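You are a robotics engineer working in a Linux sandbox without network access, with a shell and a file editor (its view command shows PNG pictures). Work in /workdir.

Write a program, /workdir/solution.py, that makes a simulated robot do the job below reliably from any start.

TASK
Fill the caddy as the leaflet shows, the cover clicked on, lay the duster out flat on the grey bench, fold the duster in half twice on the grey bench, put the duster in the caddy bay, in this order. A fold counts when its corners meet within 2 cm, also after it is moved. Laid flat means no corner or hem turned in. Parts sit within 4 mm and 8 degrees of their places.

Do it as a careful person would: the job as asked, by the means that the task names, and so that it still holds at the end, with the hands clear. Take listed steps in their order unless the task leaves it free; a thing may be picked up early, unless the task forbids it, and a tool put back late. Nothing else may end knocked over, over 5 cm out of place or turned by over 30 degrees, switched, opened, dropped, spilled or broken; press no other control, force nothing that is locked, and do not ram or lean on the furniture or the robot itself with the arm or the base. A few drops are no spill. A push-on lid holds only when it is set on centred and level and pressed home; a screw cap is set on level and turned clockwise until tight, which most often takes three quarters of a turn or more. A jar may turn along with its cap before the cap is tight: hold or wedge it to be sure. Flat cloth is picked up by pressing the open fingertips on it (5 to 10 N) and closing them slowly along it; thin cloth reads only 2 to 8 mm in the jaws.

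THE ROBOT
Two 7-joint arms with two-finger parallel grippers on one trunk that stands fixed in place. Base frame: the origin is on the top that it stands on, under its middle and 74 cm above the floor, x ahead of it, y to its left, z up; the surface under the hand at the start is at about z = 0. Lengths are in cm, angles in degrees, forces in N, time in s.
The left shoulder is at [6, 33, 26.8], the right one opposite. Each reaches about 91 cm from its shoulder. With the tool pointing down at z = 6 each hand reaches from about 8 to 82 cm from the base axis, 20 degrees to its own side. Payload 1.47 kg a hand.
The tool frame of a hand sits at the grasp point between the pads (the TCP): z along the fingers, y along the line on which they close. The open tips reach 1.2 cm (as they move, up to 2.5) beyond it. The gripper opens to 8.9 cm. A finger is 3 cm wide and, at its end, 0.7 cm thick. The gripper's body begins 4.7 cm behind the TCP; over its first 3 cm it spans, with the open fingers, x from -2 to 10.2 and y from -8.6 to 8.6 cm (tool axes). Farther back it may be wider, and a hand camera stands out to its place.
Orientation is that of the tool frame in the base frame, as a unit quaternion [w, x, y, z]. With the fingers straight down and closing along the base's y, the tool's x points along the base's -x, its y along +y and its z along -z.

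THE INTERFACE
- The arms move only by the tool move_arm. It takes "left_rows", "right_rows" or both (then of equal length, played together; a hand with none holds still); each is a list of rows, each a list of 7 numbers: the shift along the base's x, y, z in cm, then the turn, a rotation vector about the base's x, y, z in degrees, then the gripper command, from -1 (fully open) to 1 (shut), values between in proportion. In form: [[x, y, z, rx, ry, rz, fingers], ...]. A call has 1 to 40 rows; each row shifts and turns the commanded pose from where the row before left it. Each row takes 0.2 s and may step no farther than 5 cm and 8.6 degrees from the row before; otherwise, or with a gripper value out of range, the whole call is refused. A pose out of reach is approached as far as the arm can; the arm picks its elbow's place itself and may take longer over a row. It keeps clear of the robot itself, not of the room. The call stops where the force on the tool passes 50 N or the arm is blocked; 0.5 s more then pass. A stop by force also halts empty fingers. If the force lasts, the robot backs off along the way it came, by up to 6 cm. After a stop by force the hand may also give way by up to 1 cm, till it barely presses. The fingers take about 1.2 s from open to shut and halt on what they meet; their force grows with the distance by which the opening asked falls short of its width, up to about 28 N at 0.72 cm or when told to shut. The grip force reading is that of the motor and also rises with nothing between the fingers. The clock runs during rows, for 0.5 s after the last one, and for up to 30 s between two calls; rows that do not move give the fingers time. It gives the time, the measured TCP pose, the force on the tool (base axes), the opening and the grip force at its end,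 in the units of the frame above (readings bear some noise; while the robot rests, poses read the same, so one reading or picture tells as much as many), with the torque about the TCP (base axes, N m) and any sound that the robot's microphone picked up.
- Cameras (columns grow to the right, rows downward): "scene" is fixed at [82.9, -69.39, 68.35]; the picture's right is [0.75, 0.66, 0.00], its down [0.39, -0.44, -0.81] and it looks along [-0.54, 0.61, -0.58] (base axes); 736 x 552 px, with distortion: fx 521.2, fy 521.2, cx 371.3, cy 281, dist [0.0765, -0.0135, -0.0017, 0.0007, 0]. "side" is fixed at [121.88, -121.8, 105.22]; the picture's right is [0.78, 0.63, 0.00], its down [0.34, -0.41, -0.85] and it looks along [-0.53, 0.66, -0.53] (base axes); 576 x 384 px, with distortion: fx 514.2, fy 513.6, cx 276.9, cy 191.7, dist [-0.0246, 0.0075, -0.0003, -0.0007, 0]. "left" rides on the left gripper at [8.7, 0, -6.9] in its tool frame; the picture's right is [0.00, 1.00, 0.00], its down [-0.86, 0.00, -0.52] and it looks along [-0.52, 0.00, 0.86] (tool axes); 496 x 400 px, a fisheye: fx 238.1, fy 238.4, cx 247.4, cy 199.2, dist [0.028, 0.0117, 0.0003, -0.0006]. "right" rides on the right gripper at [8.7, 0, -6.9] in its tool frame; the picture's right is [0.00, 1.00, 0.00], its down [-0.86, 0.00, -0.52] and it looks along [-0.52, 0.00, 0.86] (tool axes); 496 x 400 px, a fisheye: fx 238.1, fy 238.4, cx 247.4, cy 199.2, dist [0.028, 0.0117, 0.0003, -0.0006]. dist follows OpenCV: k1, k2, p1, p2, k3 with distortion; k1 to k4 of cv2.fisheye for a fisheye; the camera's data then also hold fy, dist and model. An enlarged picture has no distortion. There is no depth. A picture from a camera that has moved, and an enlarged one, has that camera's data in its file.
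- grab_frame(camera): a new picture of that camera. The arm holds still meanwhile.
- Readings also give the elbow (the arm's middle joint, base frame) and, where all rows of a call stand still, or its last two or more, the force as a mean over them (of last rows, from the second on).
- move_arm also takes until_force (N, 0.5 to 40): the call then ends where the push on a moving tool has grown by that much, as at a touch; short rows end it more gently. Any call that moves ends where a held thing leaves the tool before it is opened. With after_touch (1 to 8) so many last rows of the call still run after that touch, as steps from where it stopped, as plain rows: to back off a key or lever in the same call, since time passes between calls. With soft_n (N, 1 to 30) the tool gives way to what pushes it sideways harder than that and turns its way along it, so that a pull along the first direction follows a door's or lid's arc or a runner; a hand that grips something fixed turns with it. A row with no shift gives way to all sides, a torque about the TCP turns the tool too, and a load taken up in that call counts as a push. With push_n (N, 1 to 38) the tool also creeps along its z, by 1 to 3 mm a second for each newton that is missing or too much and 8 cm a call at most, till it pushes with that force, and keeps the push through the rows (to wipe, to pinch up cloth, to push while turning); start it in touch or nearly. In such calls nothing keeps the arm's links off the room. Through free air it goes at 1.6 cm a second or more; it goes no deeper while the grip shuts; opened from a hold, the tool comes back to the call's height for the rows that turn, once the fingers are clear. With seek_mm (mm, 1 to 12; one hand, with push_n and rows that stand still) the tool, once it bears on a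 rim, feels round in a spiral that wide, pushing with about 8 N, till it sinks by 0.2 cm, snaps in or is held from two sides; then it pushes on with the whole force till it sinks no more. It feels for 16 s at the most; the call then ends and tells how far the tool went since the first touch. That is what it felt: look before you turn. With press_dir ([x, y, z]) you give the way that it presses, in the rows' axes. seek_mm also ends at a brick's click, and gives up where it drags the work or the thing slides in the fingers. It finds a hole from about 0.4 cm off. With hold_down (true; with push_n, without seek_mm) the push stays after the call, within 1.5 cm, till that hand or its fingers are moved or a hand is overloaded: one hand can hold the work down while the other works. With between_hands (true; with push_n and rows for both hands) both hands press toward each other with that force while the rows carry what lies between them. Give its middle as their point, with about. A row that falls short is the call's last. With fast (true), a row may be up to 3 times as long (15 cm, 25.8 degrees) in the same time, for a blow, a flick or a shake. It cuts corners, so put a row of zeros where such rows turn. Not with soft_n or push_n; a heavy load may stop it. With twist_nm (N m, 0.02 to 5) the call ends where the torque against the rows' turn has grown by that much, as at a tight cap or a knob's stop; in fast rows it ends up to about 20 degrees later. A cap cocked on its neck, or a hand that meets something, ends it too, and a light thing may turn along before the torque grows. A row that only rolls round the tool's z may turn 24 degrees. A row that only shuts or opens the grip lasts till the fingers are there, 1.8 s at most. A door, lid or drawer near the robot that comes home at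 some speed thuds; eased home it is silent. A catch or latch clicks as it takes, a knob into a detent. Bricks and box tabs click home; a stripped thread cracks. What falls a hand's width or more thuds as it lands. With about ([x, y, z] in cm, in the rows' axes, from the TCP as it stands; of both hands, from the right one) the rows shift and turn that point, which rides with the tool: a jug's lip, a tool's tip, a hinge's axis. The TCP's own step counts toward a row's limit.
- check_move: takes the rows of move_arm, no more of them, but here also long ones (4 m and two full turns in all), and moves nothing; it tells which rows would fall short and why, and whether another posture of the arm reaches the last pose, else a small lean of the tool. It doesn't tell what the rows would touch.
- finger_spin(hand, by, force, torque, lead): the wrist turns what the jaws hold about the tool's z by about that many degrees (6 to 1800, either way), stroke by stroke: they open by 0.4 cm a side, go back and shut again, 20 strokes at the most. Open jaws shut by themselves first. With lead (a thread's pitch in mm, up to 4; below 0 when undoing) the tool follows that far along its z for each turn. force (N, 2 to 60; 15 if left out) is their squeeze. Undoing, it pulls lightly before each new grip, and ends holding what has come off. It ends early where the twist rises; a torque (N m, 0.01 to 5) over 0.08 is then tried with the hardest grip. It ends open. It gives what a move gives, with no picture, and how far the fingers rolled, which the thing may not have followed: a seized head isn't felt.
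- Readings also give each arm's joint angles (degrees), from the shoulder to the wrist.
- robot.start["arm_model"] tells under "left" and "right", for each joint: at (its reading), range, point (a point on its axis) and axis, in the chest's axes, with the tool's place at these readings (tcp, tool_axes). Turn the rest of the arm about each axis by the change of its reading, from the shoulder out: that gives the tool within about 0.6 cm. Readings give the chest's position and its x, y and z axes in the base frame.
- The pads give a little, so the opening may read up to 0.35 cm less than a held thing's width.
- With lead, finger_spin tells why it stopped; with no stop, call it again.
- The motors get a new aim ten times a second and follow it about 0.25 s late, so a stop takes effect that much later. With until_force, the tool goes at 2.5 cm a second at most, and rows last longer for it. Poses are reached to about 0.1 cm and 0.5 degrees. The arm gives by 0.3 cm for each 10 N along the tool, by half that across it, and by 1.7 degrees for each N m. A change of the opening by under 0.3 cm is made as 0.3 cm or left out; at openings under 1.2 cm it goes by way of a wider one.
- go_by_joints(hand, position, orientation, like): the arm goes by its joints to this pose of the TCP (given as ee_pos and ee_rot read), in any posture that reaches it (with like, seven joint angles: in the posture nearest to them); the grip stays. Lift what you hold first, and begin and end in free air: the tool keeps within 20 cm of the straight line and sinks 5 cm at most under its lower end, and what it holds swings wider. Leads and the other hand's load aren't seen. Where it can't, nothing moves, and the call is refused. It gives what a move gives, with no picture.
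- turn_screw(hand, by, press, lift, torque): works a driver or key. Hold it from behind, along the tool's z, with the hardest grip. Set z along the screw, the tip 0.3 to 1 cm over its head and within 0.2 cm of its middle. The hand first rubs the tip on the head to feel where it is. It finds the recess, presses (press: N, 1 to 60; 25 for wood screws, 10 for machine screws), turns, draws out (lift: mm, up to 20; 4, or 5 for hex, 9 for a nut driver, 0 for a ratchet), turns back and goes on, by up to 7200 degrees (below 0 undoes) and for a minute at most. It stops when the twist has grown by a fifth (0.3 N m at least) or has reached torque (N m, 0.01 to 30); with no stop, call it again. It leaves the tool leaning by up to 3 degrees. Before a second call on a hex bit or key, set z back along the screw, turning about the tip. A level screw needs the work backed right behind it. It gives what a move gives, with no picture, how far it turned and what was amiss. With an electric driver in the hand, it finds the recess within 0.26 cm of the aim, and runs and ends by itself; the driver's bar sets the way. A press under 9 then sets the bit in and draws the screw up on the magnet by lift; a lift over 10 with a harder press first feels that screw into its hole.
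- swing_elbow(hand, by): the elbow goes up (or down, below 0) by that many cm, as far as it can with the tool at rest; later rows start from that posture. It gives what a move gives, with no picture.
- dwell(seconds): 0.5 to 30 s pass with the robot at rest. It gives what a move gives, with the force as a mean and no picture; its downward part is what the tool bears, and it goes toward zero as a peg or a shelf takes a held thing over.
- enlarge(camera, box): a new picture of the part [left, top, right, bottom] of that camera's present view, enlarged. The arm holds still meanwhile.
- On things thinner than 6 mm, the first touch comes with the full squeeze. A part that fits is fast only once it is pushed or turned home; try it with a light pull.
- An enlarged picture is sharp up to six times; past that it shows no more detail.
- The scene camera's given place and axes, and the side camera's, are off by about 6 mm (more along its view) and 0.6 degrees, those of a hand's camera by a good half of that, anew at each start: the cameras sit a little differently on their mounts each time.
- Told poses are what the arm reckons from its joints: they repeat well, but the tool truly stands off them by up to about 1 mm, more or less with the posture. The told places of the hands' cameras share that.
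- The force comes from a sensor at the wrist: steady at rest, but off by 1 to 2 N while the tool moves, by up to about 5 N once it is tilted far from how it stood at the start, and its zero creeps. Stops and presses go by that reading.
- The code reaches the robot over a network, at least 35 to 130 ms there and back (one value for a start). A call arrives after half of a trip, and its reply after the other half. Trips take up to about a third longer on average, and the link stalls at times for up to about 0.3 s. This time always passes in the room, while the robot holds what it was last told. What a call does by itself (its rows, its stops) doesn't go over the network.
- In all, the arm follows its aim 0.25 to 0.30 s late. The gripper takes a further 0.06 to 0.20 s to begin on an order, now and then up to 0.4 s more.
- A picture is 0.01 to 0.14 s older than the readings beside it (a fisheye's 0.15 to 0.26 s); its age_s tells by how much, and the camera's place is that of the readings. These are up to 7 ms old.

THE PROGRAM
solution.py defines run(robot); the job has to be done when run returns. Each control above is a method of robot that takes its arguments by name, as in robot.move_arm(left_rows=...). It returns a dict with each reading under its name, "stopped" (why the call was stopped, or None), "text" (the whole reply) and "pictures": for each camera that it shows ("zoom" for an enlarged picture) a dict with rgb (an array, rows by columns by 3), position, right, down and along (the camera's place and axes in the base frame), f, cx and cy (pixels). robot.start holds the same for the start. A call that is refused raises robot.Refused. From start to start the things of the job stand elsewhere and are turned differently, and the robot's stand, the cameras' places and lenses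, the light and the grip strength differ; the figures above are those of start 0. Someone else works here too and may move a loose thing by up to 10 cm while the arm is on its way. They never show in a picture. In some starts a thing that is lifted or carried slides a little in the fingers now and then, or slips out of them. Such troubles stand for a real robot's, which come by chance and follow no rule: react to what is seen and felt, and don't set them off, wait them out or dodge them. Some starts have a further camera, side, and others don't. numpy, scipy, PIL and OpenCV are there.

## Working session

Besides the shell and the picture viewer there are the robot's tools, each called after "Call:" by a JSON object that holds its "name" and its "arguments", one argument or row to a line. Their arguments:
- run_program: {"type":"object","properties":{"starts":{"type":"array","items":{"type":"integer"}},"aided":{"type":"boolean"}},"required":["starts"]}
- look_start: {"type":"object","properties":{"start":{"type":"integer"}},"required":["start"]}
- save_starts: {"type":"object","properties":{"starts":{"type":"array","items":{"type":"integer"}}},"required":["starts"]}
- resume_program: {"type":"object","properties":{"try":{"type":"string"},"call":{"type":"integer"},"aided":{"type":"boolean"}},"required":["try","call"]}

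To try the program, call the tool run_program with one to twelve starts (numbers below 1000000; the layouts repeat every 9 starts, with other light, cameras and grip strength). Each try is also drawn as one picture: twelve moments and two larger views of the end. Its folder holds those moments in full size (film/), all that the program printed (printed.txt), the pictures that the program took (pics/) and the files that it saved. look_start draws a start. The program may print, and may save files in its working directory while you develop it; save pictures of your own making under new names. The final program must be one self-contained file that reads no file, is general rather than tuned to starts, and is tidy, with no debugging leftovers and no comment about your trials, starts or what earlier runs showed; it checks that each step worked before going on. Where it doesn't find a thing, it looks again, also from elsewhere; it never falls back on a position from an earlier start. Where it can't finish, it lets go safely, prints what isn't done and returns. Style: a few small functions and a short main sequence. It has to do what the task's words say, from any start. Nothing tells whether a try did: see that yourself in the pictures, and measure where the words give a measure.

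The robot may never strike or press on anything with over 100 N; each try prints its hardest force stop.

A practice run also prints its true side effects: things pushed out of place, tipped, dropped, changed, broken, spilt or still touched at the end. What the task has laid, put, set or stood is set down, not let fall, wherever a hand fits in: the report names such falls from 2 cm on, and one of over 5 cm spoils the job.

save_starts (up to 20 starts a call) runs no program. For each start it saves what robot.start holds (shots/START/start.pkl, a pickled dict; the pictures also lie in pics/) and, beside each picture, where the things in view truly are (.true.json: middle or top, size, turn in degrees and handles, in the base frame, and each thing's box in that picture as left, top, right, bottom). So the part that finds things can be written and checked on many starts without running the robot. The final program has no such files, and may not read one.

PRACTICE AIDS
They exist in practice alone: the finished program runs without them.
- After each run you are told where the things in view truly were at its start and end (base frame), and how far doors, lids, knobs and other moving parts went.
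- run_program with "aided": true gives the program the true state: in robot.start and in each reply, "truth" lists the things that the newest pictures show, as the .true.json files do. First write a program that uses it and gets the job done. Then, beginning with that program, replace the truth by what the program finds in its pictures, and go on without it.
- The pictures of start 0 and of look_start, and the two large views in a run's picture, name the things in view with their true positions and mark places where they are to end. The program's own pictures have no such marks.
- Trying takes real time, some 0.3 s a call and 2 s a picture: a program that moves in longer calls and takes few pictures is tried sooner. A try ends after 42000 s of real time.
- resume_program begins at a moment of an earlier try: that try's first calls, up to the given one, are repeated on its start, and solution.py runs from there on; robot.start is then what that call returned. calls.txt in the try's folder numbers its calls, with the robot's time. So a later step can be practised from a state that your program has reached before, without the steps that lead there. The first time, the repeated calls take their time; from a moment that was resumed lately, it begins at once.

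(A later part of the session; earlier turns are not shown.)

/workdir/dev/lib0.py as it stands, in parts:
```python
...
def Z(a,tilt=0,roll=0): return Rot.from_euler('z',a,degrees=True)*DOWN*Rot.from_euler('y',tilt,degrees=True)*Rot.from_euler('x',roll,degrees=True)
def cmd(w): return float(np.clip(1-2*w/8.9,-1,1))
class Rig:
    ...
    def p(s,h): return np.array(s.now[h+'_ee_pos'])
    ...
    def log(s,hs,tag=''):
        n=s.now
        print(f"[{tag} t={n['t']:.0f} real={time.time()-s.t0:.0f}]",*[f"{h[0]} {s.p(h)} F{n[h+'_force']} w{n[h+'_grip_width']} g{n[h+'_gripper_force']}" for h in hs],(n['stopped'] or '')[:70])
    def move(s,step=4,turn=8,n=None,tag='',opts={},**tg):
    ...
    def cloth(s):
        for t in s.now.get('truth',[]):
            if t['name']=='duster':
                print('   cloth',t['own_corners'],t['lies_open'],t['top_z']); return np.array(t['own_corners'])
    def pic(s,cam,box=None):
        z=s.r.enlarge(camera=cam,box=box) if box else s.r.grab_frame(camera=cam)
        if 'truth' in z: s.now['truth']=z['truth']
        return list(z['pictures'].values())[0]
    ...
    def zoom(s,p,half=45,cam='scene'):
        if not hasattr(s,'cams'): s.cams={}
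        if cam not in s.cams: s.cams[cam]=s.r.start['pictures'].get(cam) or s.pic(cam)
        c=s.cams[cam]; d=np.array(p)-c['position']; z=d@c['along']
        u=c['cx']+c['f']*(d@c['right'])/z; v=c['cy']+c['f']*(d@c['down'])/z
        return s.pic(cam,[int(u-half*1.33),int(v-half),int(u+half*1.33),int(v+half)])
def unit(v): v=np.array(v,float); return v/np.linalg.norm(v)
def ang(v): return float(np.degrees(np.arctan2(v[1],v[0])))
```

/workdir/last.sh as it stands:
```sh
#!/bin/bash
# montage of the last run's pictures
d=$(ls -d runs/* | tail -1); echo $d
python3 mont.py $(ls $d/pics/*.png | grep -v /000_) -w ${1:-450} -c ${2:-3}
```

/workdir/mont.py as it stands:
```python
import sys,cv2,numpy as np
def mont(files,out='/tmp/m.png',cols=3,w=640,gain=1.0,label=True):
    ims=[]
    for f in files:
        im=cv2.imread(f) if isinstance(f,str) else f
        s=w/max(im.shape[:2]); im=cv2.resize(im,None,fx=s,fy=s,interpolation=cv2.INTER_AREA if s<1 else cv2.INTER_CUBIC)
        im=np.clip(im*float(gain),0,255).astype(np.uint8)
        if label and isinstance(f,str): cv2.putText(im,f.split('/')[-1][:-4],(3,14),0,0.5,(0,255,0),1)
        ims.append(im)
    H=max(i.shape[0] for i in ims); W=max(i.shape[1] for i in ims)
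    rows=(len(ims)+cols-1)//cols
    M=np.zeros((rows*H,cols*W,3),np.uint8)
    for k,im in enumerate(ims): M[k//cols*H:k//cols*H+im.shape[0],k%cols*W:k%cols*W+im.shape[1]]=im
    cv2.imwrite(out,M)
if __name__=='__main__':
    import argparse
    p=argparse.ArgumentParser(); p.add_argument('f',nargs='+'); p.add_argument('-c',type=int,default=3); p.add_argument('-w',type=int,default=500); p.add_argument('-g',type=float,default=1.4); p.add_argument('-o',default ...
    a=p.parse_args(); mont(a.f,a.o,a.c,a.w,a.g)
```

View /tmp/m.png

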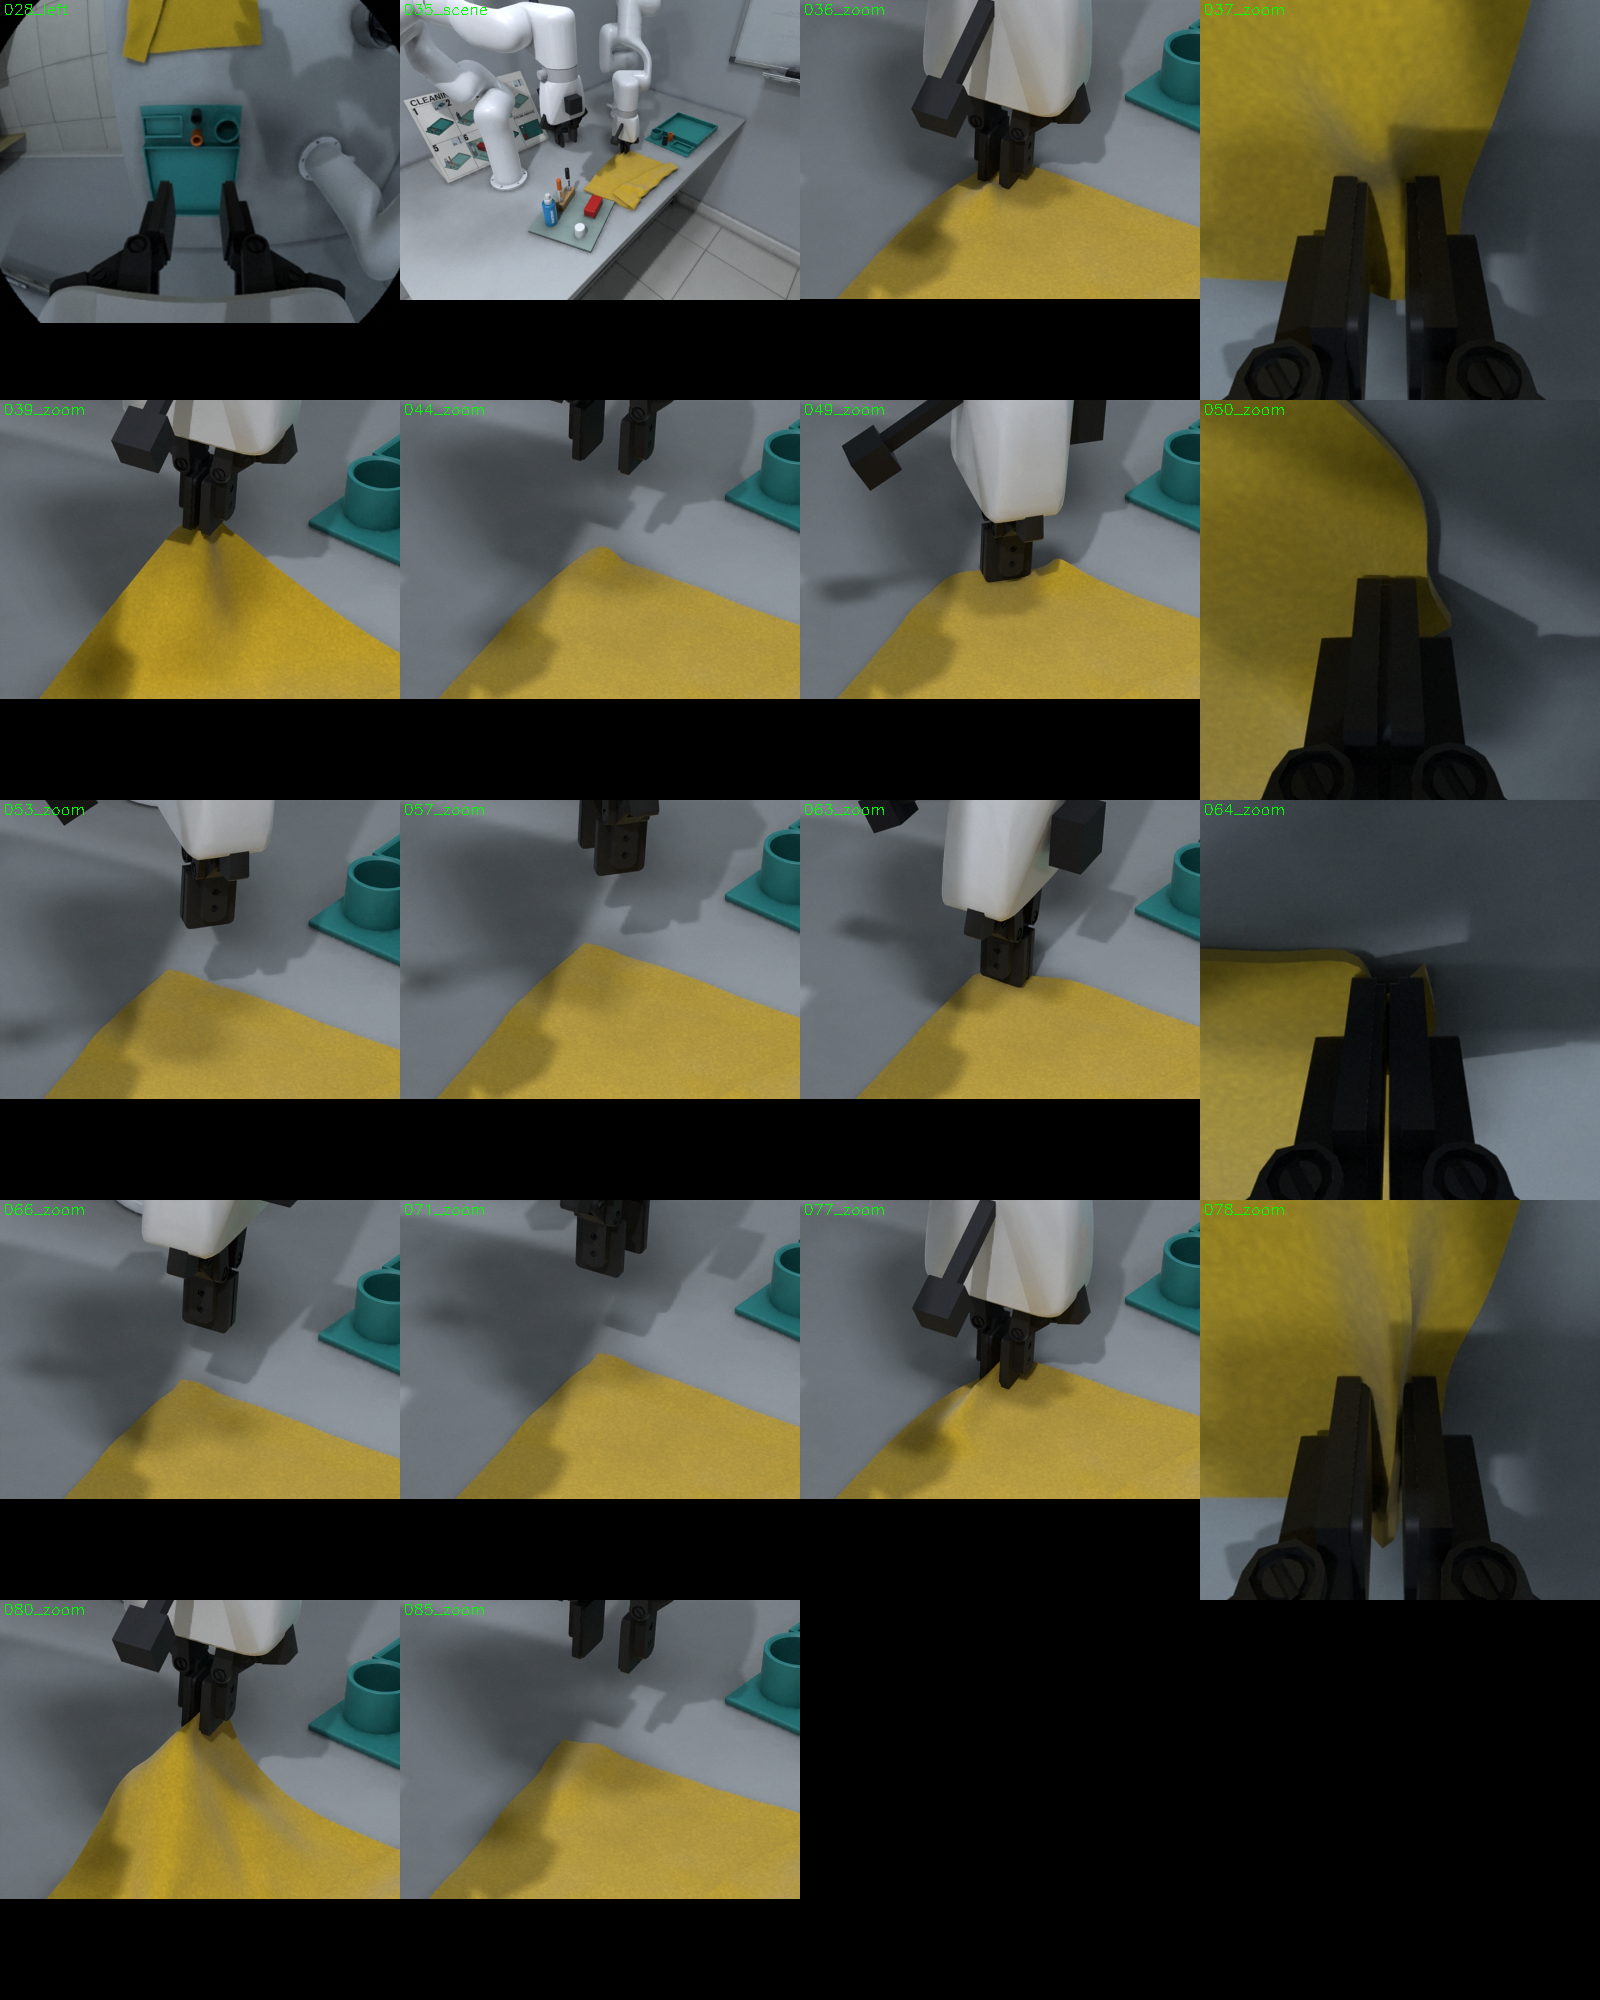

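```bash
cd /workdir
cat >> dev/lib0.py <<'EOF'
def tipz(w,tilt=0):
    e=1.2+np.sqrt(5.5**2-(w/2-.9)**2)-4.2
    t=np.radians(abs(tilt)); return e*np.cos(t)+1.5*np.sin(t)
def pinch2(r,tg,w=4.5,push=7,h0=1.0,hi=10):
    # tg: hand -> (tcp xy,R,tilt)
    r.move(**{h:[((*r.p(h)[:2],max(hi,r.p(h)[2])),),((*v[0],hi),v[1],cmd(w)),((*v[0],tipz(w,v[2])+h0),)] for h,v in tg.items()},tag='above')
    ws=[w]*5+list(np.arange(w-1,1.3,-1))+[0,0,0]
    r.now=r.r.move_arm(**{h+'_rows':[[0,0,0,0,0,0,cmd(x)] for x in ws] for h in tg},push_n=push)
    for h in tg: r.g[h]=1.0
    r.log(tg,'pinch')
def letgo(r,hs,w=4.5,up=8):
    r.move(**{h:(None,None,cmd(w)) for h in hs},n=2,tag='open')
    r.move(**{h:(r.p(h)+[0,0,up],) for h in hs},step=2,tag='up')
def lay(r,yc,x0,x1,Rl,Rr,z=34):
    d=min(13,np.linalg.norm(r.p('left')[:2]-r.p('right')[:2])/2)
    r.move(left=[(r.p('left')+[0,0,10],),((x0,yc+d-1,z),Rl)],right=[(r.p('right')+[0,0,10],),((x0,yc-d+1,z),Rr)],step=2.5,tag='lift')
    r.move(left=((x0,yc+17,z),),right=((x0,yc-17,z),),step=.5,opts=dict(until_force=2),tag='stretch')
    r.pic('scene',[200,50,560,330]);r.cloth()
    d=(r.p('left')[1]-r.p('right')[1])/2-.3
    s=np.sign(x1-x0)
    path=[(x0+s*1,30),(x0+s*5,26),(x1-s*3,5.5),(x1,3.4)]
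    r.move(left=[((x,yc+d,z),) for x,z in path],right=[((x,yc-d,z),) for x,z in path],step=2,tag='lay')
    r.cloth()
    letgo(r,('left','right'))
    r.pic('scene',[250,150,560,400]);return r.cloth()
EOF
cat > dev/e4.py <<'EOF'
def hem(c,i,j,side=2.7,ins=1.0):
    a,b=c[i,:2],c[j,:2]
    if a[1]<b[1]: a,b=b,a
    e=unit(a-b); n=np.array([e[1],-e[0]]); yaw=ang(n)
    if n@(c[:,:2].mean(0)-a)<0: n=-n
    return {'left':(a-side*e+ins*n,Z(yaw),0),'right':(b+side*e+ins*n,Z(yaw),0)}
def run(robot):
    r=Rig(robot)
    r.move(left=((26,16,14),Z(90),cmd(3)),right=((19,-12,20),Z(-40),cmd(3)))
    pinch2(r,{'right':((19.2,-1.3),Z(-40),0),'left':((25.9,14.0),Z(90),0)},w=3.5,h0=1.5)
    if min(r.now['left_grip_width'],r.now['right_grip_width'])<.15: return
    c=lay(r,4,14,40,Z(90),Z(-10))
    pinch2(r,hem(c,0,1))
    r.pic('left',[170,150,330,310]);r.pic('right',[170,150,330,310])
    c=lay(r,3,38,11,Z(0),Z(0))
EOF
cat dev/lib0.py dev/e4.py > solution.py; which gcc cc g++ clang
```

```text
which: no gcc in (/usr/local/sbin:/usr/local/bin:/usr/sbin:/usr/bin:/sbin:/bin)
which: no cc in (/usr/local/sbin:/usr/local/bin:/usr/sbin:/usr/bin:/sbin:/bin)
which: no g++ in (/usr/local/sbin:/usr/local/bin:/usr/sbin:/usr/bin:/sbin:/bin)
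which: no clang in (/usr/local/sbin:/usr/local/bin:/usr/sbin:/usr/bin:/sbin:/bin)
```

Call:
{"name": "run_program", "arguments": {
  "starts": [0],
  "aided": true
}}

```text
start 0: the program ran to its end; ended at 54 s after 21 calls; force stops 0; side effects: none; picture: runs/008_start0/film.png
truly, at the start (base frame, cm): pump bottle middle [33.5, -36.5, 6.6], turned 111.0 degrees; slim black marker middle [29.2, -25.3, 6.9], turned 111.0 degrees; slim orange marker middle [31.2, -30.4, 6.9], turned 111.0 degrees; red eraser middle [39.7, -24.6, 2.5], turned 111.0 degrees; pump cover middle [43.2, -33.9, 2.6], turned 111.0 degrees; duster middle [27.4, 2.8, 2.0], its own corners [[36.1, 7.5, 0.3], [35.7, -2.5, 0.4], [17.6, -3.1, 0.3], [26.1, 14.9, 0.6]], 29% lying open; grey bench top [12.6, -2.0, 0.0], turned -90.0 degrees; caddy bay top [37.6, 39.0, 0.6], turned 90.0 degrees; cleaning caddy middle [37.6, 35.0, 2.0], turned 90.0 degrees; small parts board middle [36.4, -30.1, 1.9], turned 111.0 degrees
truly, at the end (base frame, cm): pump bottle middle [33.5, -36.5, 6.6], turned 111.0 degrees; slim black marker middle [29.2, -25.3, 6.9], turned 111.0 degrees; slim orange marker middle [31.2, -30.4, 6.9], turned 111.0 degrees; red eraser middle [39.7, -24.6, 2.5], turned 111.0 degrees; pump cover middle [43.2, -33.9, 2.6], turned 111.0 degrees; duster middle [16.4, -2.1, 1.1], its own corners [[10.3, 12.3, 0.3], [15.5, -10.7, 0.3], [9.0, -10.6, 2.0], [31.4, 6.1, 3.5]], 53% lying open; grey bench top [12.6, -2.0, 0.0], turned -90.0 degrees; caddy bay top [37.6, 39.0, 0.6], turned 90.0 degrees; caddy leaflet middle [-15.2, -26.8, 13.3], turned 85.0 degrees; small parts board middle [36.4, -30.1, 1.9], turned 111.0 degrees; cleaning caddy middle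 [37.6, 35.0, 2.0], turned 90.0 degrees
9.99] F[0.0, 0.1, 0.3] w2.96 g0.1 
[above t=5 real=4] r [19.17 -1.27  3.97] F[-0.1, 0.0, 0.8] w3.35 g0.4 l [25.83 14.06  3.93] F[-0.2, 0.3, -0.3] w3.35 g0.0 
[pinch t=13 real=40] r [19.21 -1.16  3.35] F[-1.0, 0.5, 6.8] w0.48 g5.8 l [25.86 13.93  2.52] F[-1.3, 1.3, 7.1] w1.36 g25.6 
[lift t=17 real=52] l [14.25 11.68 33.73] F[9.8, 11.5, -2.7] w1.36 g25.7 r [13.55 -3.66 33.86] F[-9.8, -11.4, 2.5] w0.23 g28.0 
[stretch t=18 real=55] l [14.15 11.74 33.75] F[0.1, 1.1, -0.5] w1.36 g25.6 r [13.6  -3.77 33.82] F[0.5, -1.0, 0.1] w0.23 g27.8 stopped in row 2 (left hand): the force on the tool changed by as much
   cloth [[15.3, 9.4, 4.8], [17.1, -8.7, 12.6], [15.8, -5.6, 23.1], [14.6, 12.4, 31.5]] 0.17 33.0
[lay t=23 real=73] l [40.19 11.66  3.43] F[2.0, 4.8, 0.3] w1.36 g25.8 r [39.98 -3.71  3.51] F[-3.3, -4.7, 3.4] w0.23 g27.5 
   cloth [[15.7, 7.6, 0.7], [35.0, -6.3, 0.3], [37.4, -6.9, 4.0], [40.6, 12.3, 1.2]] 0.54 4.0
[open t=25 real=80] l [40.22 11.68  3.43] F[2.5, 4.2, -0.2] w4.49 g0.0 r [40.1  -3.64  3.49] F[-2.4, -4.4, 2.4] w4.49 g0.1 
[up t=26 real=82] l [40.1  11.64 11.37] F[1.9, 4.5, -0.7] w4.49 g0.1 r [40.02 -3.68 11.35] F[-1.9, -4.7, 0.5] w4.49 g0.1 
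   cloth [[15.9, 7.5, 0.7], [35.2, -6.4, 0.3], [35.8, -8.2, 2.4], [41.5, 13.3, 0.7]] 0.56 3.9
[above t=31 real=88] l [18.58  6.5   3.5 ] F[0.0, -0.2, 0.3] w4.49 g0.1 r [33.62 -3.76  3.43] F[-0.4, -0.1, 1.1] w4.52 g0.4 
[pinch t=39 real=130] l [18.84  6.21  2.9 ] F[2.8, -2.7, 6.6] w0.75 g12.2 r [33.57 -3.59  3.26] F[-1.6, 1.5, 6.7] w0.75 g24.3 
[lift t=43 real=152] l [37.84 11.24 33.61] F[-0.2, -0.3, -0.2] w0.4 g27.9 r [38.09 -5.   33.75] F[0.2, 0.1, -0.4] w0.64 g20.5 
[stretch t=44 real=160] l [37.8  12.08 33.57] F[0.1, -1.9, 0.1] w0.4 g28.3 r [38.06 -5.91 33.72] F[0.2, 1.6, -0.3] w0.64 g20.6 stopped in row 4 (left hand): the force on the tool changed by as much
   cloth [[37.5, 12.3, 30.2], [36.0, -7.9, 22.0], [35.7, -8.2, 29.9], [46.6, 6.2, 14.9]] 0.27 32.9
[lay t=49 real=183] l [11.02 11.7   3.5 ] F[0.4, -0.6, 0.9] w0.4 g27.7 r [11.13 -5.53  3.74] F[2.8, 0.3, 9.0] w0.64 g20.5 
   cloth [[10.7, 12.1, 0.3], [15.5, -8.6, 0.3], [9.1, -8.2, 1.7], [31.3, 6.1, 3.4]] 0.48 5.1
[open t=52 real=195] l [11.04 11.72  3.49] F[-0.1, -0.3, 0.1] w4.49 g0.0 r [11.11 -5.45  3.89] F[-0.2, 0.4, 1.6] w4.52 g0.0 
[up t=54 real=198] l [11.05 11.75 11.46] F[0.0, -0.2, -0.1] w4.52 g0.0 r [11.05 -5.73 11.47] F[0.1, 0.1, -0.1] w4.52 g0.1 
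   cloth [[10.3, 12.3, 0.3], [15.5, -10.7, 0.3], [9.0, -10.6, 2.0], [31.4, 6.1, 3.5]] 0.53 4.1
```

```bash
cd /workdir; ./last.sh 400 3; head -n 9 $(ls -d runs/* | tail -1)/printed.txt | cut -c1-150
```

```text
runs/008_start0
[ t=3 real=2] l [26.08 16.03 14.01] F[0.0, -0.1, 0.1] w2.96 g0.0 r [ 19.07 -11.99  19.99] F[0.0, 0.1, 0.3] w2.96 g0.1 
[above t=5 real=4] r [19.17 -1.27  3.97] F[-0.1, 0.0, 0.8] w3.35 g0.4 l [25.83 14.06  3.93] F[-0.2, 0.3, -0.3] w3.35 g0.0 
[pinch t=13 real=40] r [19.21 -1.16  3.35] F[-1.0, 0.5, 6.8] w0.48 g5.8 l [25.86 13.93  2.52] F[-1.3, 1.3, 7.1] w1.36 g25.6 
[lift t=17 real=52] l [14.25 11.68 33.73] F[9.8, 11.5, -2.7] w1.36 g25.7 r [13.55 -3.66 33.86] F[-9.8, -11.4, 2.5] w0.23 g28.0 
[stretch t=18 real=55] l [14.15 11.74 33.75] F[0.1, 1.1, -0.5] w1.36 g25.6 r [13.6  -3.77 33.82] F[0.5, -1.0, 0.1] w0.23 g27.8 stopped in row 2 (left 
   cloth [[15.3, 9.4, 4.8], [17.1, -8.7, 12.6], [15.8, -5.6, 23.1], [14.6, 12.4, 31.5]] 0.17 33.0
[lay t=23 real=73] l [40.19 11.66  3.43] F[2.0, 4.8, 0.3] w1.36 g25.8 r [39.98 -3.71  3.51] F[-3.3, -4.7, 3.4] w0.23 g27.5 
   cloth [[15.7, 7.6, 0.7], [35.0, -6.3, 0.3], [37.4, -6.9, 4.0], [40.6, 12.3, 1.2]] 0.54 4.0
[open t=25 real=80] l [40.22 11.68  3.43] F[2.5, 4.2, -0.2] w4.49 g0.0 r [40.1  -3.64  3.49] F[-2.4, -4.4, 2.4] w4.49 g0.1 
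```

View /tmp/m.png

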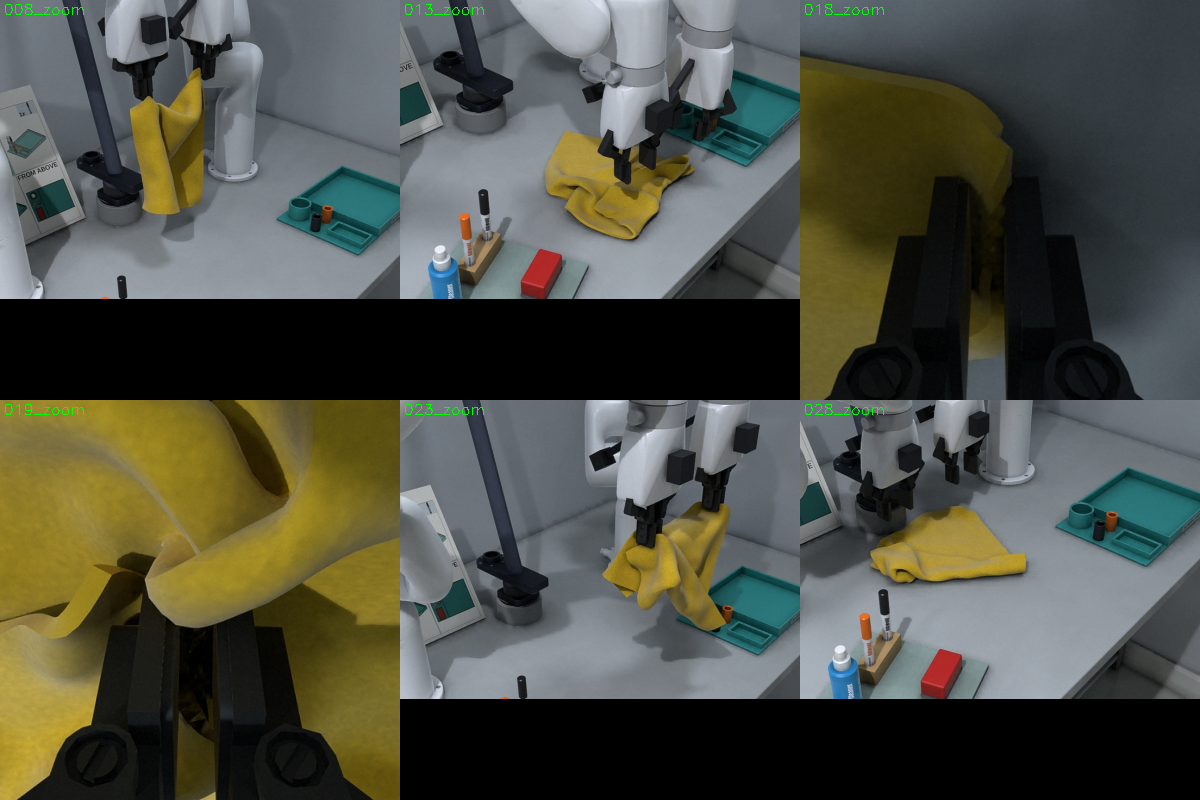

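```bash
cd /workdir; sed -i "s/    d=min(13,np.linalg.norm(r.p('left')\[:2\]-r.p('right')\[:2\])\/2)/    d=12/" dev/lib0.py; cat dev/lib0.py dev/e4.py > solution.py; grep -n "d=12" solution.py
```

```text
70:    d=12
```

Call:
{"name": "run_program", "arguments": {
  "starts": [0],
  "aided": true
}}

```text
start 0: the program ran to its end; ended at 52 s after 21 calls; force stops 0; side effects: none; picture: runs/009_start0/film.png
truly, at the start (base frame, cm): pump bottle middle [33.5, -36.5, 6.6], turned 111.0 degrees; slim black marker middle [29.2, -25.3, 6.9], turned 111.0 degrees; slim orange marker middle [31.2, -30.4, 6.9], turned 111.0 degrees; red eraser middle [39.7, -24.6, 2.5], turned 111.0 degrees; pump cover middle [43.2, -33.9, 2.6], turned 111.0 degrees; duster middle [27.4, 2.8, 2.0], its own corners [[36.1, 7.5, 0.3], [35.7, -2.5, 0.4], [17.6, -3.1, 0.3], [26.1, 14.9, 0.6]], 29% lying open; grey bench top [12.6, -2.0, 0.0], turned -90.0 degrees; caddy bay top [37.6, 39.0, 0.6], turned 90.0 degrees; cleaning caddy middle [37.6, 35.0, 2.0], turned 90.0 degrees; small parts board middle [36.4, -30.1, 1.9], turned 111.0 degrees
truly, at the end (base frame, cm): pump bottle middle [33.5, -36.5, 6.6], turned 111.0 degrees; slim black marker middle [29.2, -25.3, 6.9], turned 111.0 degrees; slim orange marker middle [31.2, -30.4, 6.9], turned 111.0 degrees; red eraser middle [39.7, -24.6, 2.5], turned 111.0 degrees; pump cover middle [43.2, -33.9, 2.6], turned 111.0 degrees; duster middle [23.4, 3.2, 0.4], its own corners [[8.7, 17.3, 0.4], [10.0, -9.2, 0.3], [38.1, -11.5, 0.3], [38.0, 18.1, 0.7]], 97% lying open; grey bench top [12.6, -2.0, 0.0], turned -90.0 degrees; caddy bay top [37.6, 39.0, 0.6], turned 90.0 degrees; caddy leaflet middle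 [-15.2, -26.8, 13.3], turned 85.0 degrees; small parts board middle [36.4, -30.1, 1.9], turned 111.0 degrees; cleaning caddy middle [37.6, 35.0, 2.0], turned 90.0 degrees
1, 0.3] w2.96 g0.1 
[above t=5 real=5] r [19.24 -1.32  3.97] F[-0.2, -0.1, 0.8] w3.35 g0.1 l [25.86 13.97  3.97] F[0.0, 0.3, -0.1] w3.35 g0.0 
[pinch t=13 real=38] r [19.29 -1.19  3.32] F[-0.2, 0.3, 8.2] w0.52 g6.1 l [25.86 13.89  2.52] F[-3.7, -0.7, 7.5] w1.36 g26.2 
[lift t=17 real=52] l [13.93 15.14 33.89] F[0.0, -0.4, -0.2] w1.36 g26.6 r [13.9  -7.2  33.65] F[0.1, 0.5, -0.3] w0.23 g27.9 
[stretch t=18 real=57] l [13.99 17.05 33.9 ] F[0.4, -2.2, -0.2] w1.36 g26.8 r [13.94 -9.06 33.78] F[-0.3, 2.1, -0.1] w0.23 g28.2 stopped in row 6 (right hand): the force on the tool changed by as muc
   cloth [[13.9, 9.3, 5.9], [16.6, -16.0, 12.6], [13.6, -6.5, 23.9], [14.5, 17.7, 31.7]] 0.14 32.9
[lay t=24 real=76] l [40.07 16.79  3.49] F[0.1, -1.1, 0.1] w1.36 g26.8 r [40.12 -8.66  3.69] F[-1.6, 1.4, 4.7] w0.23 g27.7 
   cloth [[16.9, 8.0, 0.8], [28.7, -19.0, 0.3], [35.0, -7.9, 2.1], [40.6, 17.5, 1.3]] 0.7 3.3
[open t=26 real=85] l [40.07 16.79  3.47] F[-0.1, 0.0, 0.0] w4.45 g0.0 r [40.2  -8.59  3.81] F[0.1, -0.3, 1.1] w4.52 g0.1 
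[up t=28 real=88] l [40.04 16.73 11.53] F[0.2, -0.2, 0.2] w4.45 g0.1 r [40.04 -8.83 11.53] F[0.3, 0.3, -0.2] w4.52 g0.0 
   cloth [[16.9, 7.9, 0.7], [30.1, -18.6, 0.3], [34.5, -6.3, 1.1], [45.6, 15.9, 0.7]] 0.77 3.5
[above t=31 real=91] l [18.92  5.96  3.33] F[-0.1, -0.3, 0.4] w4.45 g0.1 r [ 29.76 -15.67   3.3 ] F[0.0, -0.1, 0.1] w4.52 g0.1 
[pinch t=36 real=111] l [19.52  5.01  2.92] F[5.0, -10.8, 6.8] w0.6 g19.9 r [ 29.81 -15.14   2.83] F[-6.6, 10.5, 7.4] w0.48 g27.7 
[lift t=40 real=132] l [37.36 14.42 33.45] F[0.5, -12.3, -0.2] w0.56 g19.0 r [37.75 -7.86 33.59] F[-0.4, 12.3, -0.2] w0.44 g28.3 
[stretch t=41 real=137] l [37.35 14.21 33.44] F[0.0, -6.3, -0.2] w0.48 g16.2 r [37.75 -7.63 33.61] F[-0.2, 6.1, -0.3] w0.44 g28.0 stopped in row 3 (right hand): the force on the tool changed by as muc
   cloth [[36.4, 14.6, 29.1], [36.7, -8.2, 29.6], [41.5, -10.8, 5.8], [38.4, 18.2, 5.8]] 0.16 32.1
[lay t=47 real=167] l [11.13 13.79  3.39] F[0.0, -3.8, 0.2] w0.4 g27.7 r [11.17 -7.71  3.53] F[0.2, 3.9, 0.0] w0.4 g28.2 
   cloth [[10.5, 15.4, 0.3], [10.1, -9.2, 0.3], [38.1, -11.5, 0.3], [38.0, 18.1, 0.7]] 0.93 2.1
[open t=50 real=178] l [11.17 13.71  3.38] F[-0.2, -0.1, 0.1] w4.49 g0.0 r [11.18 -7.63  3.53] F[0.1, 0.5, 0.2] w4.52 g0.1 
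[up t=52 real=180] l [10.99 14.   11.34] F[0.2, -0.1, -0.1] w4.49 g0.1 r [11.1  -7.95 11.46] F[0.0, 0.3, -0.1] w4.52 g0.1 
   cloth [[8.7, 17.3, 0.4], [10.0, -9.2, 0.3], [38.1, -11.5, 0.3], [38.0, 18.1, 0.7]] 0.97 2.4
```

```bash
cd /workdir; ./last.sh 400 3
```

```text
runs/009_start0
```

View /tmp/m.png

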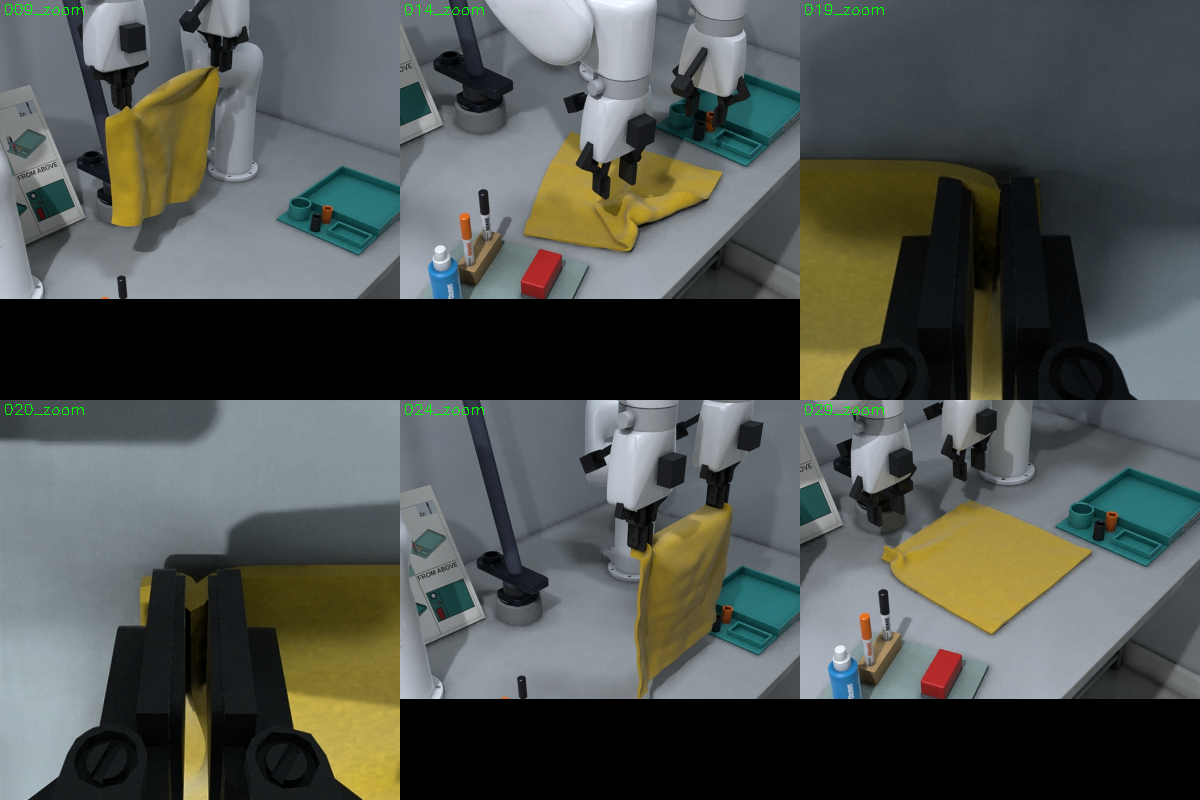

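```bash
cd /workdir
cat >> dev/lib0.py <<'EOF'
def jaws(r,hs,ws,w0,keep,push,tag):
    # run openings ws; keep: hand -> unit vector toward the finger that stays put
    rows={}
    for h in hs:
        k=np.array(keep[h],float); last=w0; rows[h]=[]
        for x in ws:
            d=k*(last-x)/2; rows[h].append([float(d[0]),float(d[1]),0,0,0,0,cmd(x)]); last=x
        r.g[h]=cmd(ws[-1])
    r.now=r.r.move_arm(**{h+'_rows':v for h,v in rows.items()},**({'push_n':push} if push else {}))
    r.log(hs,tag)
def pinch3(r,tg,keep,w=3.3,push=7,h0=.8,hi=10):
    r.move(**{h:[((*r.p(h)[:2],max(hi,r.p(h)[2])),),((*v[0],hi),v[1],cmd(w)),((*v[0],tipz(w,v[2])+h0),)] for h,v in tg.items()},tag='above')
    jaws(r,tg,[w]*5+list(np.linspace(w,1.3,int(np.ceil((w-1.3)/.5))+1)[1:])+[0,0,0,0],w,keep,push,'pinch')
def rep(c):
    print('   d',[round(float(np.linalg.norm(c[i]-c[j])),1) for i,j in ((0,1),(1,2),(2,3),(3,0),(0,2),(1,3))])
EOF
cat > dev/e5.py <<'EOF'
def run(robot):
    r=Rig(robot)
    c=r.cloth()
    r.zoom((10,-10,1),35)
    r.move(left=((30,20,20),),right=[((10,-8.8,10),Z(0),cmd(1.3)),((10,-8.8,4.0),)])
    jaws(r,['right'],[1.3]*6+[2,3,4,5],1.3,{'right':(0,1)},3,'spread')
    r.move(right=((10,-8.8,12),),step=2)
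    r.zoom((10,-10,1),35);c=r.cloth();rep(c)
    e=unit(c[3,:2]-c[2,:2]); n=np.array([-e[1],e[0]])
    side,ins=2.0,0.0
    R=Z(ang(-n))
    pinch3(r,{'left':(c[3,:2]-side*e+ins*n,R,0),'right':(c[2,:2]+side*e+ins*n,R,0)},{'left':-e,'right':e})
    r.pic('right',[170,150,330,310]);r.cloth()
    a={h:r.p(h) for h in('left','right')}
    D={'left':c[0]-c[3],'right':c[1]-c[2]}
    D['left']=D['right']=np.r_[n*29.6,0]
    P=lambda h,f,z:((*(a[h]+D[h]*f)[:2],z),)
    r.move(**{h:[P(h,.03,5.5),P(h,.2,10),P(h,.5,13)] for h in a},step=1.5)
    r.zoom((24,0,5),90);r.cloth()
    r.move(**{h:[P(h,.8,9),P(h,.97,5),P(h,1,3.8)] for h in a},step=1.5)
    r.zoom((14,-5,3),60);r.cloth()
    jaws(r,a,[1.5,2.5,3.3],0,{'left':-e,'right':e},0,'open')
    r.move(**{h:(r.p(h)+[0,0,10],) for h in a},step=2)
    r.zoom((14,0,3),70);c=r.cloth();rep(c)
EOF
cat dev/lib0.py dev/e5.py > solution.py
```

```text
(no output)
```

Call:
{"name": "resume_program", "arguments": {
  "try": "runs/009_start0",
  "call": 21,
  "aided": true
}}

```text
start 0: the program ran to its end; ended at 75 s after 16 calls; force stops 0; side effects: none; picture: runs/010_start0/film.png
truly, at the start (base frame, cm): pump bottle middle [33.5, -36.5, 6.6], turned 111.0 degrees; slim black marker middle [29.2, -25.3, 6.9], turned 111.0 degrees; slim orange marker middle [31.2, -30.4, 6.9], turned 111.0 degrees; red eraser middle [39.7, -24.6, 2.5], turned 111.0 degrees; pump cover middle [43.2, -33.9, 2.6], turned 111.0 degrees; duster middle [27.4, 2.8, 2.0], its own corners [[36.1, 7.5, 0.3], [35.7, -2.5, 0.4], [17.6, -3.1, 0.3], [26.1, 14.9, 0.6]], 29% lying open; grey bench top [12.6, -2.0, 0.0], turned -90.0 degrees; caddy bay top [37.6, 39.0, 0.6], turned 90.0 degrees; cleaning caddy middle [37.6, 35.0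, 2.0], turned 90.0 degrees; small parts board middle [36.4, -30.1, 1.9], turned 111.0 degrees
truly, at the end (base frame, cm): pump bottle middle [33.5, -36.5, 6.6], turned 111.0 degrees; slim black marker middle [29.2, -25.3, 6.9], turned 111.0 degrees; slim orange marker middle [31.2, -30.4, 6.9], turned 111.0 degrees; red eraser middle [39.7, -24.6, 2.5], turned 111.0 degrees; pump cover middle [43.2, -33.9, 2.6], turned 111.0 degrees; duster middle [14.9, 2.0, 0.9], its own corners [[8.9, 17.5, 0.5], [7.7, -12.1, 0.4], [7.8, -10.9, 1.9], [27.1, 7.4, 0.3]], 50% lying open; grey bench top [12.6, -2.0, 0.0], turned -90.0 degrees; caddy bay top [37.6, 39.0, 0.6], turned 90.0 degrees; caddy leaflet middle [-15.2, -26.8, 13.3], turned 85.0 degrees; small parts board middle [36.4, -30.1, 1.9], turned 111.0 degrees; cleaning caddy middle [37.6, 35.0, 2.0], turned 90.0 degrees
   cloth [[8.7, 17.3, 0.4], [10.0, -9.2, 0.3], [38.1, -11.5, 0.3], [38.0, 18.1, 0.7]] 0.97 2.4
[ t=54 real=3] l [30.  20.  19.9] F[-0.1, -0.2, 0.1] w4.49 g0.1 r [ 9.98 -8.69  4.05] F[-0.1, 0.3, 3.2] w1.33 g0.3 
[spread t=57 real=7] r [ 10.02 -10.63   3.78] F[0.2, 0.2, -0.1] w5.04 g0.2 
[ t=58 real=8] r [10.03 -8.87 12.01] F[0.2, 0.1, 0.0] w5.04 g0.1 
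   cloth [[8.7, 17.3, 0.4], [9.0, -11.3, 0.3], [38.1, -11.5, 0.3], [38.0, 18.1, 0.7]] 0.99 1.2
   d [28.6, 29.1, 29.6, 29.3, 41.2, 41.3]
[above t=62 real=12] l [37.98 16.    3.24] F[0.0, 0.1, 0.0] w3.16 g0.0 r [38.06 -9.43  3.24] F[0.1, 0.3, -0.2] w3.28 g0.1 
[pinch t=65 real=21] l [38.   14.38  2.78] F[-0.2, 1.9, 7.2] w0.12 g1.9 r [38.19 -7.8   2.82] F[-0.2, -2.2, 8.4] w0.4 g8.1 
   cloth [[8.8, 17.5, 0.4], [9.7, -11.9, 0.3], [38.0, -8.3, 0.1], [37.4, 16.0, 0.3]] 0.96 1.3
[ t=66 real=26] l [36.29 14.36  5.97] F[-0.1, -0.2, -0.2] w0.04 g0.1 r [36.34 -7.83  5.88] F[0.1, 0.3, 0.0] w0.36 g7.4 stopped in row 3 (left hand): the held thing left the tool; the comman
   cloth [[8.8, 17.5, 0.4], [9.7, -11.9, 0.3], [37.0, -8.7, 2.2], [37.9, 17.7, 0.4]] 0.96 4.4
[ t=71 real=39] l [ 8.4  14.37  3.79] F[0.0, -0.1, 0.2] w0.04 g0.1 r [ 8.53 -7.79  3.84] F[0.7, 0.2, 1.2] w0.36 g7.0 
   cloth [[9.0, 17.6, 0.4], [7.6, -11.7, 0.5], [9.6, -8.9, 0.9], [27.1, 7.4, 0.3]] 0.49 2.7
[open t=73 real=48] l [ 8.45 15.82  3.78] F[0.0, -0.2, 0.0] w3.24 g0.0 r [ 8.49 -9.51  3.88] F[0.2, 0.4, 0.3] w3.31 g0.1 
[ t=75 real=51] l [ 8.4  16.   13.76] F[0.0, -0.1, -0.1] w3.24 g0.1 r [ 8.52 -9.53 13.86] F[0.0, 0.2, 0.1] w3.31 g0.1 
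   cloth [[8.9, 17.5, 0.5], [7.7, -12.1, 0.4], [7.8, -10.9, 1.9], [27.1, 7.4, 0.3]] 0.5 3.1
   d [29.6, 1.9, 26.6, 20.8, 28.5, 27.5]
```

```bash
cd /workdir; d=$(ls -d runs/* | tail -1); python3 mont.py $(ls $d/pics/*zoom.png | tail -6) -w 400 -c 3; head -n 7 $d/printed.txt | cut -c1-150
```

```text
   cloth [[8.7, 17.3, 0.4], [10.0, -9.2, 0.3], [38.1, -11.5, 0.3], [38.0, 18.1, 0.7]] 0.97 2.4
[ t=54 real=3] l [30.  20.  19.9] F[-0.1, -0.2, 0.1] w4.49 g0.1 r [ 9.98 -8.69  4.05] F[-0.1, 0.3, 3.2] w1.33 g0.3 
[spread t=57 real=7] r [ 10.02 -10.63   3.78] F[0.2, 0.2, -0.1] w5.04 g0.2 
[ t=58 real=8] r [10.03 -8.87 12.01] F[0.2, 0.1, 0.0] w5.04 g0.1 
   cloth [[8.7, 17.3, 0.4], [9.0, -11.3, 0.3], [38.1, -11.5, 0.3], [38.0, 18.1, 0.7]] 0.99 1.2
   d [28.6, 29.1, 29.6, 29.3, 41.2, 41.3]
[above t=62 real=12] l [37.98 16.    3.24] F[0.0, 0.1, 0.0] w3.16 g0.0 r [38.06 -9.43  3.24] F[0.1, 0.3, -0.2] w3.28 g0.1 
```

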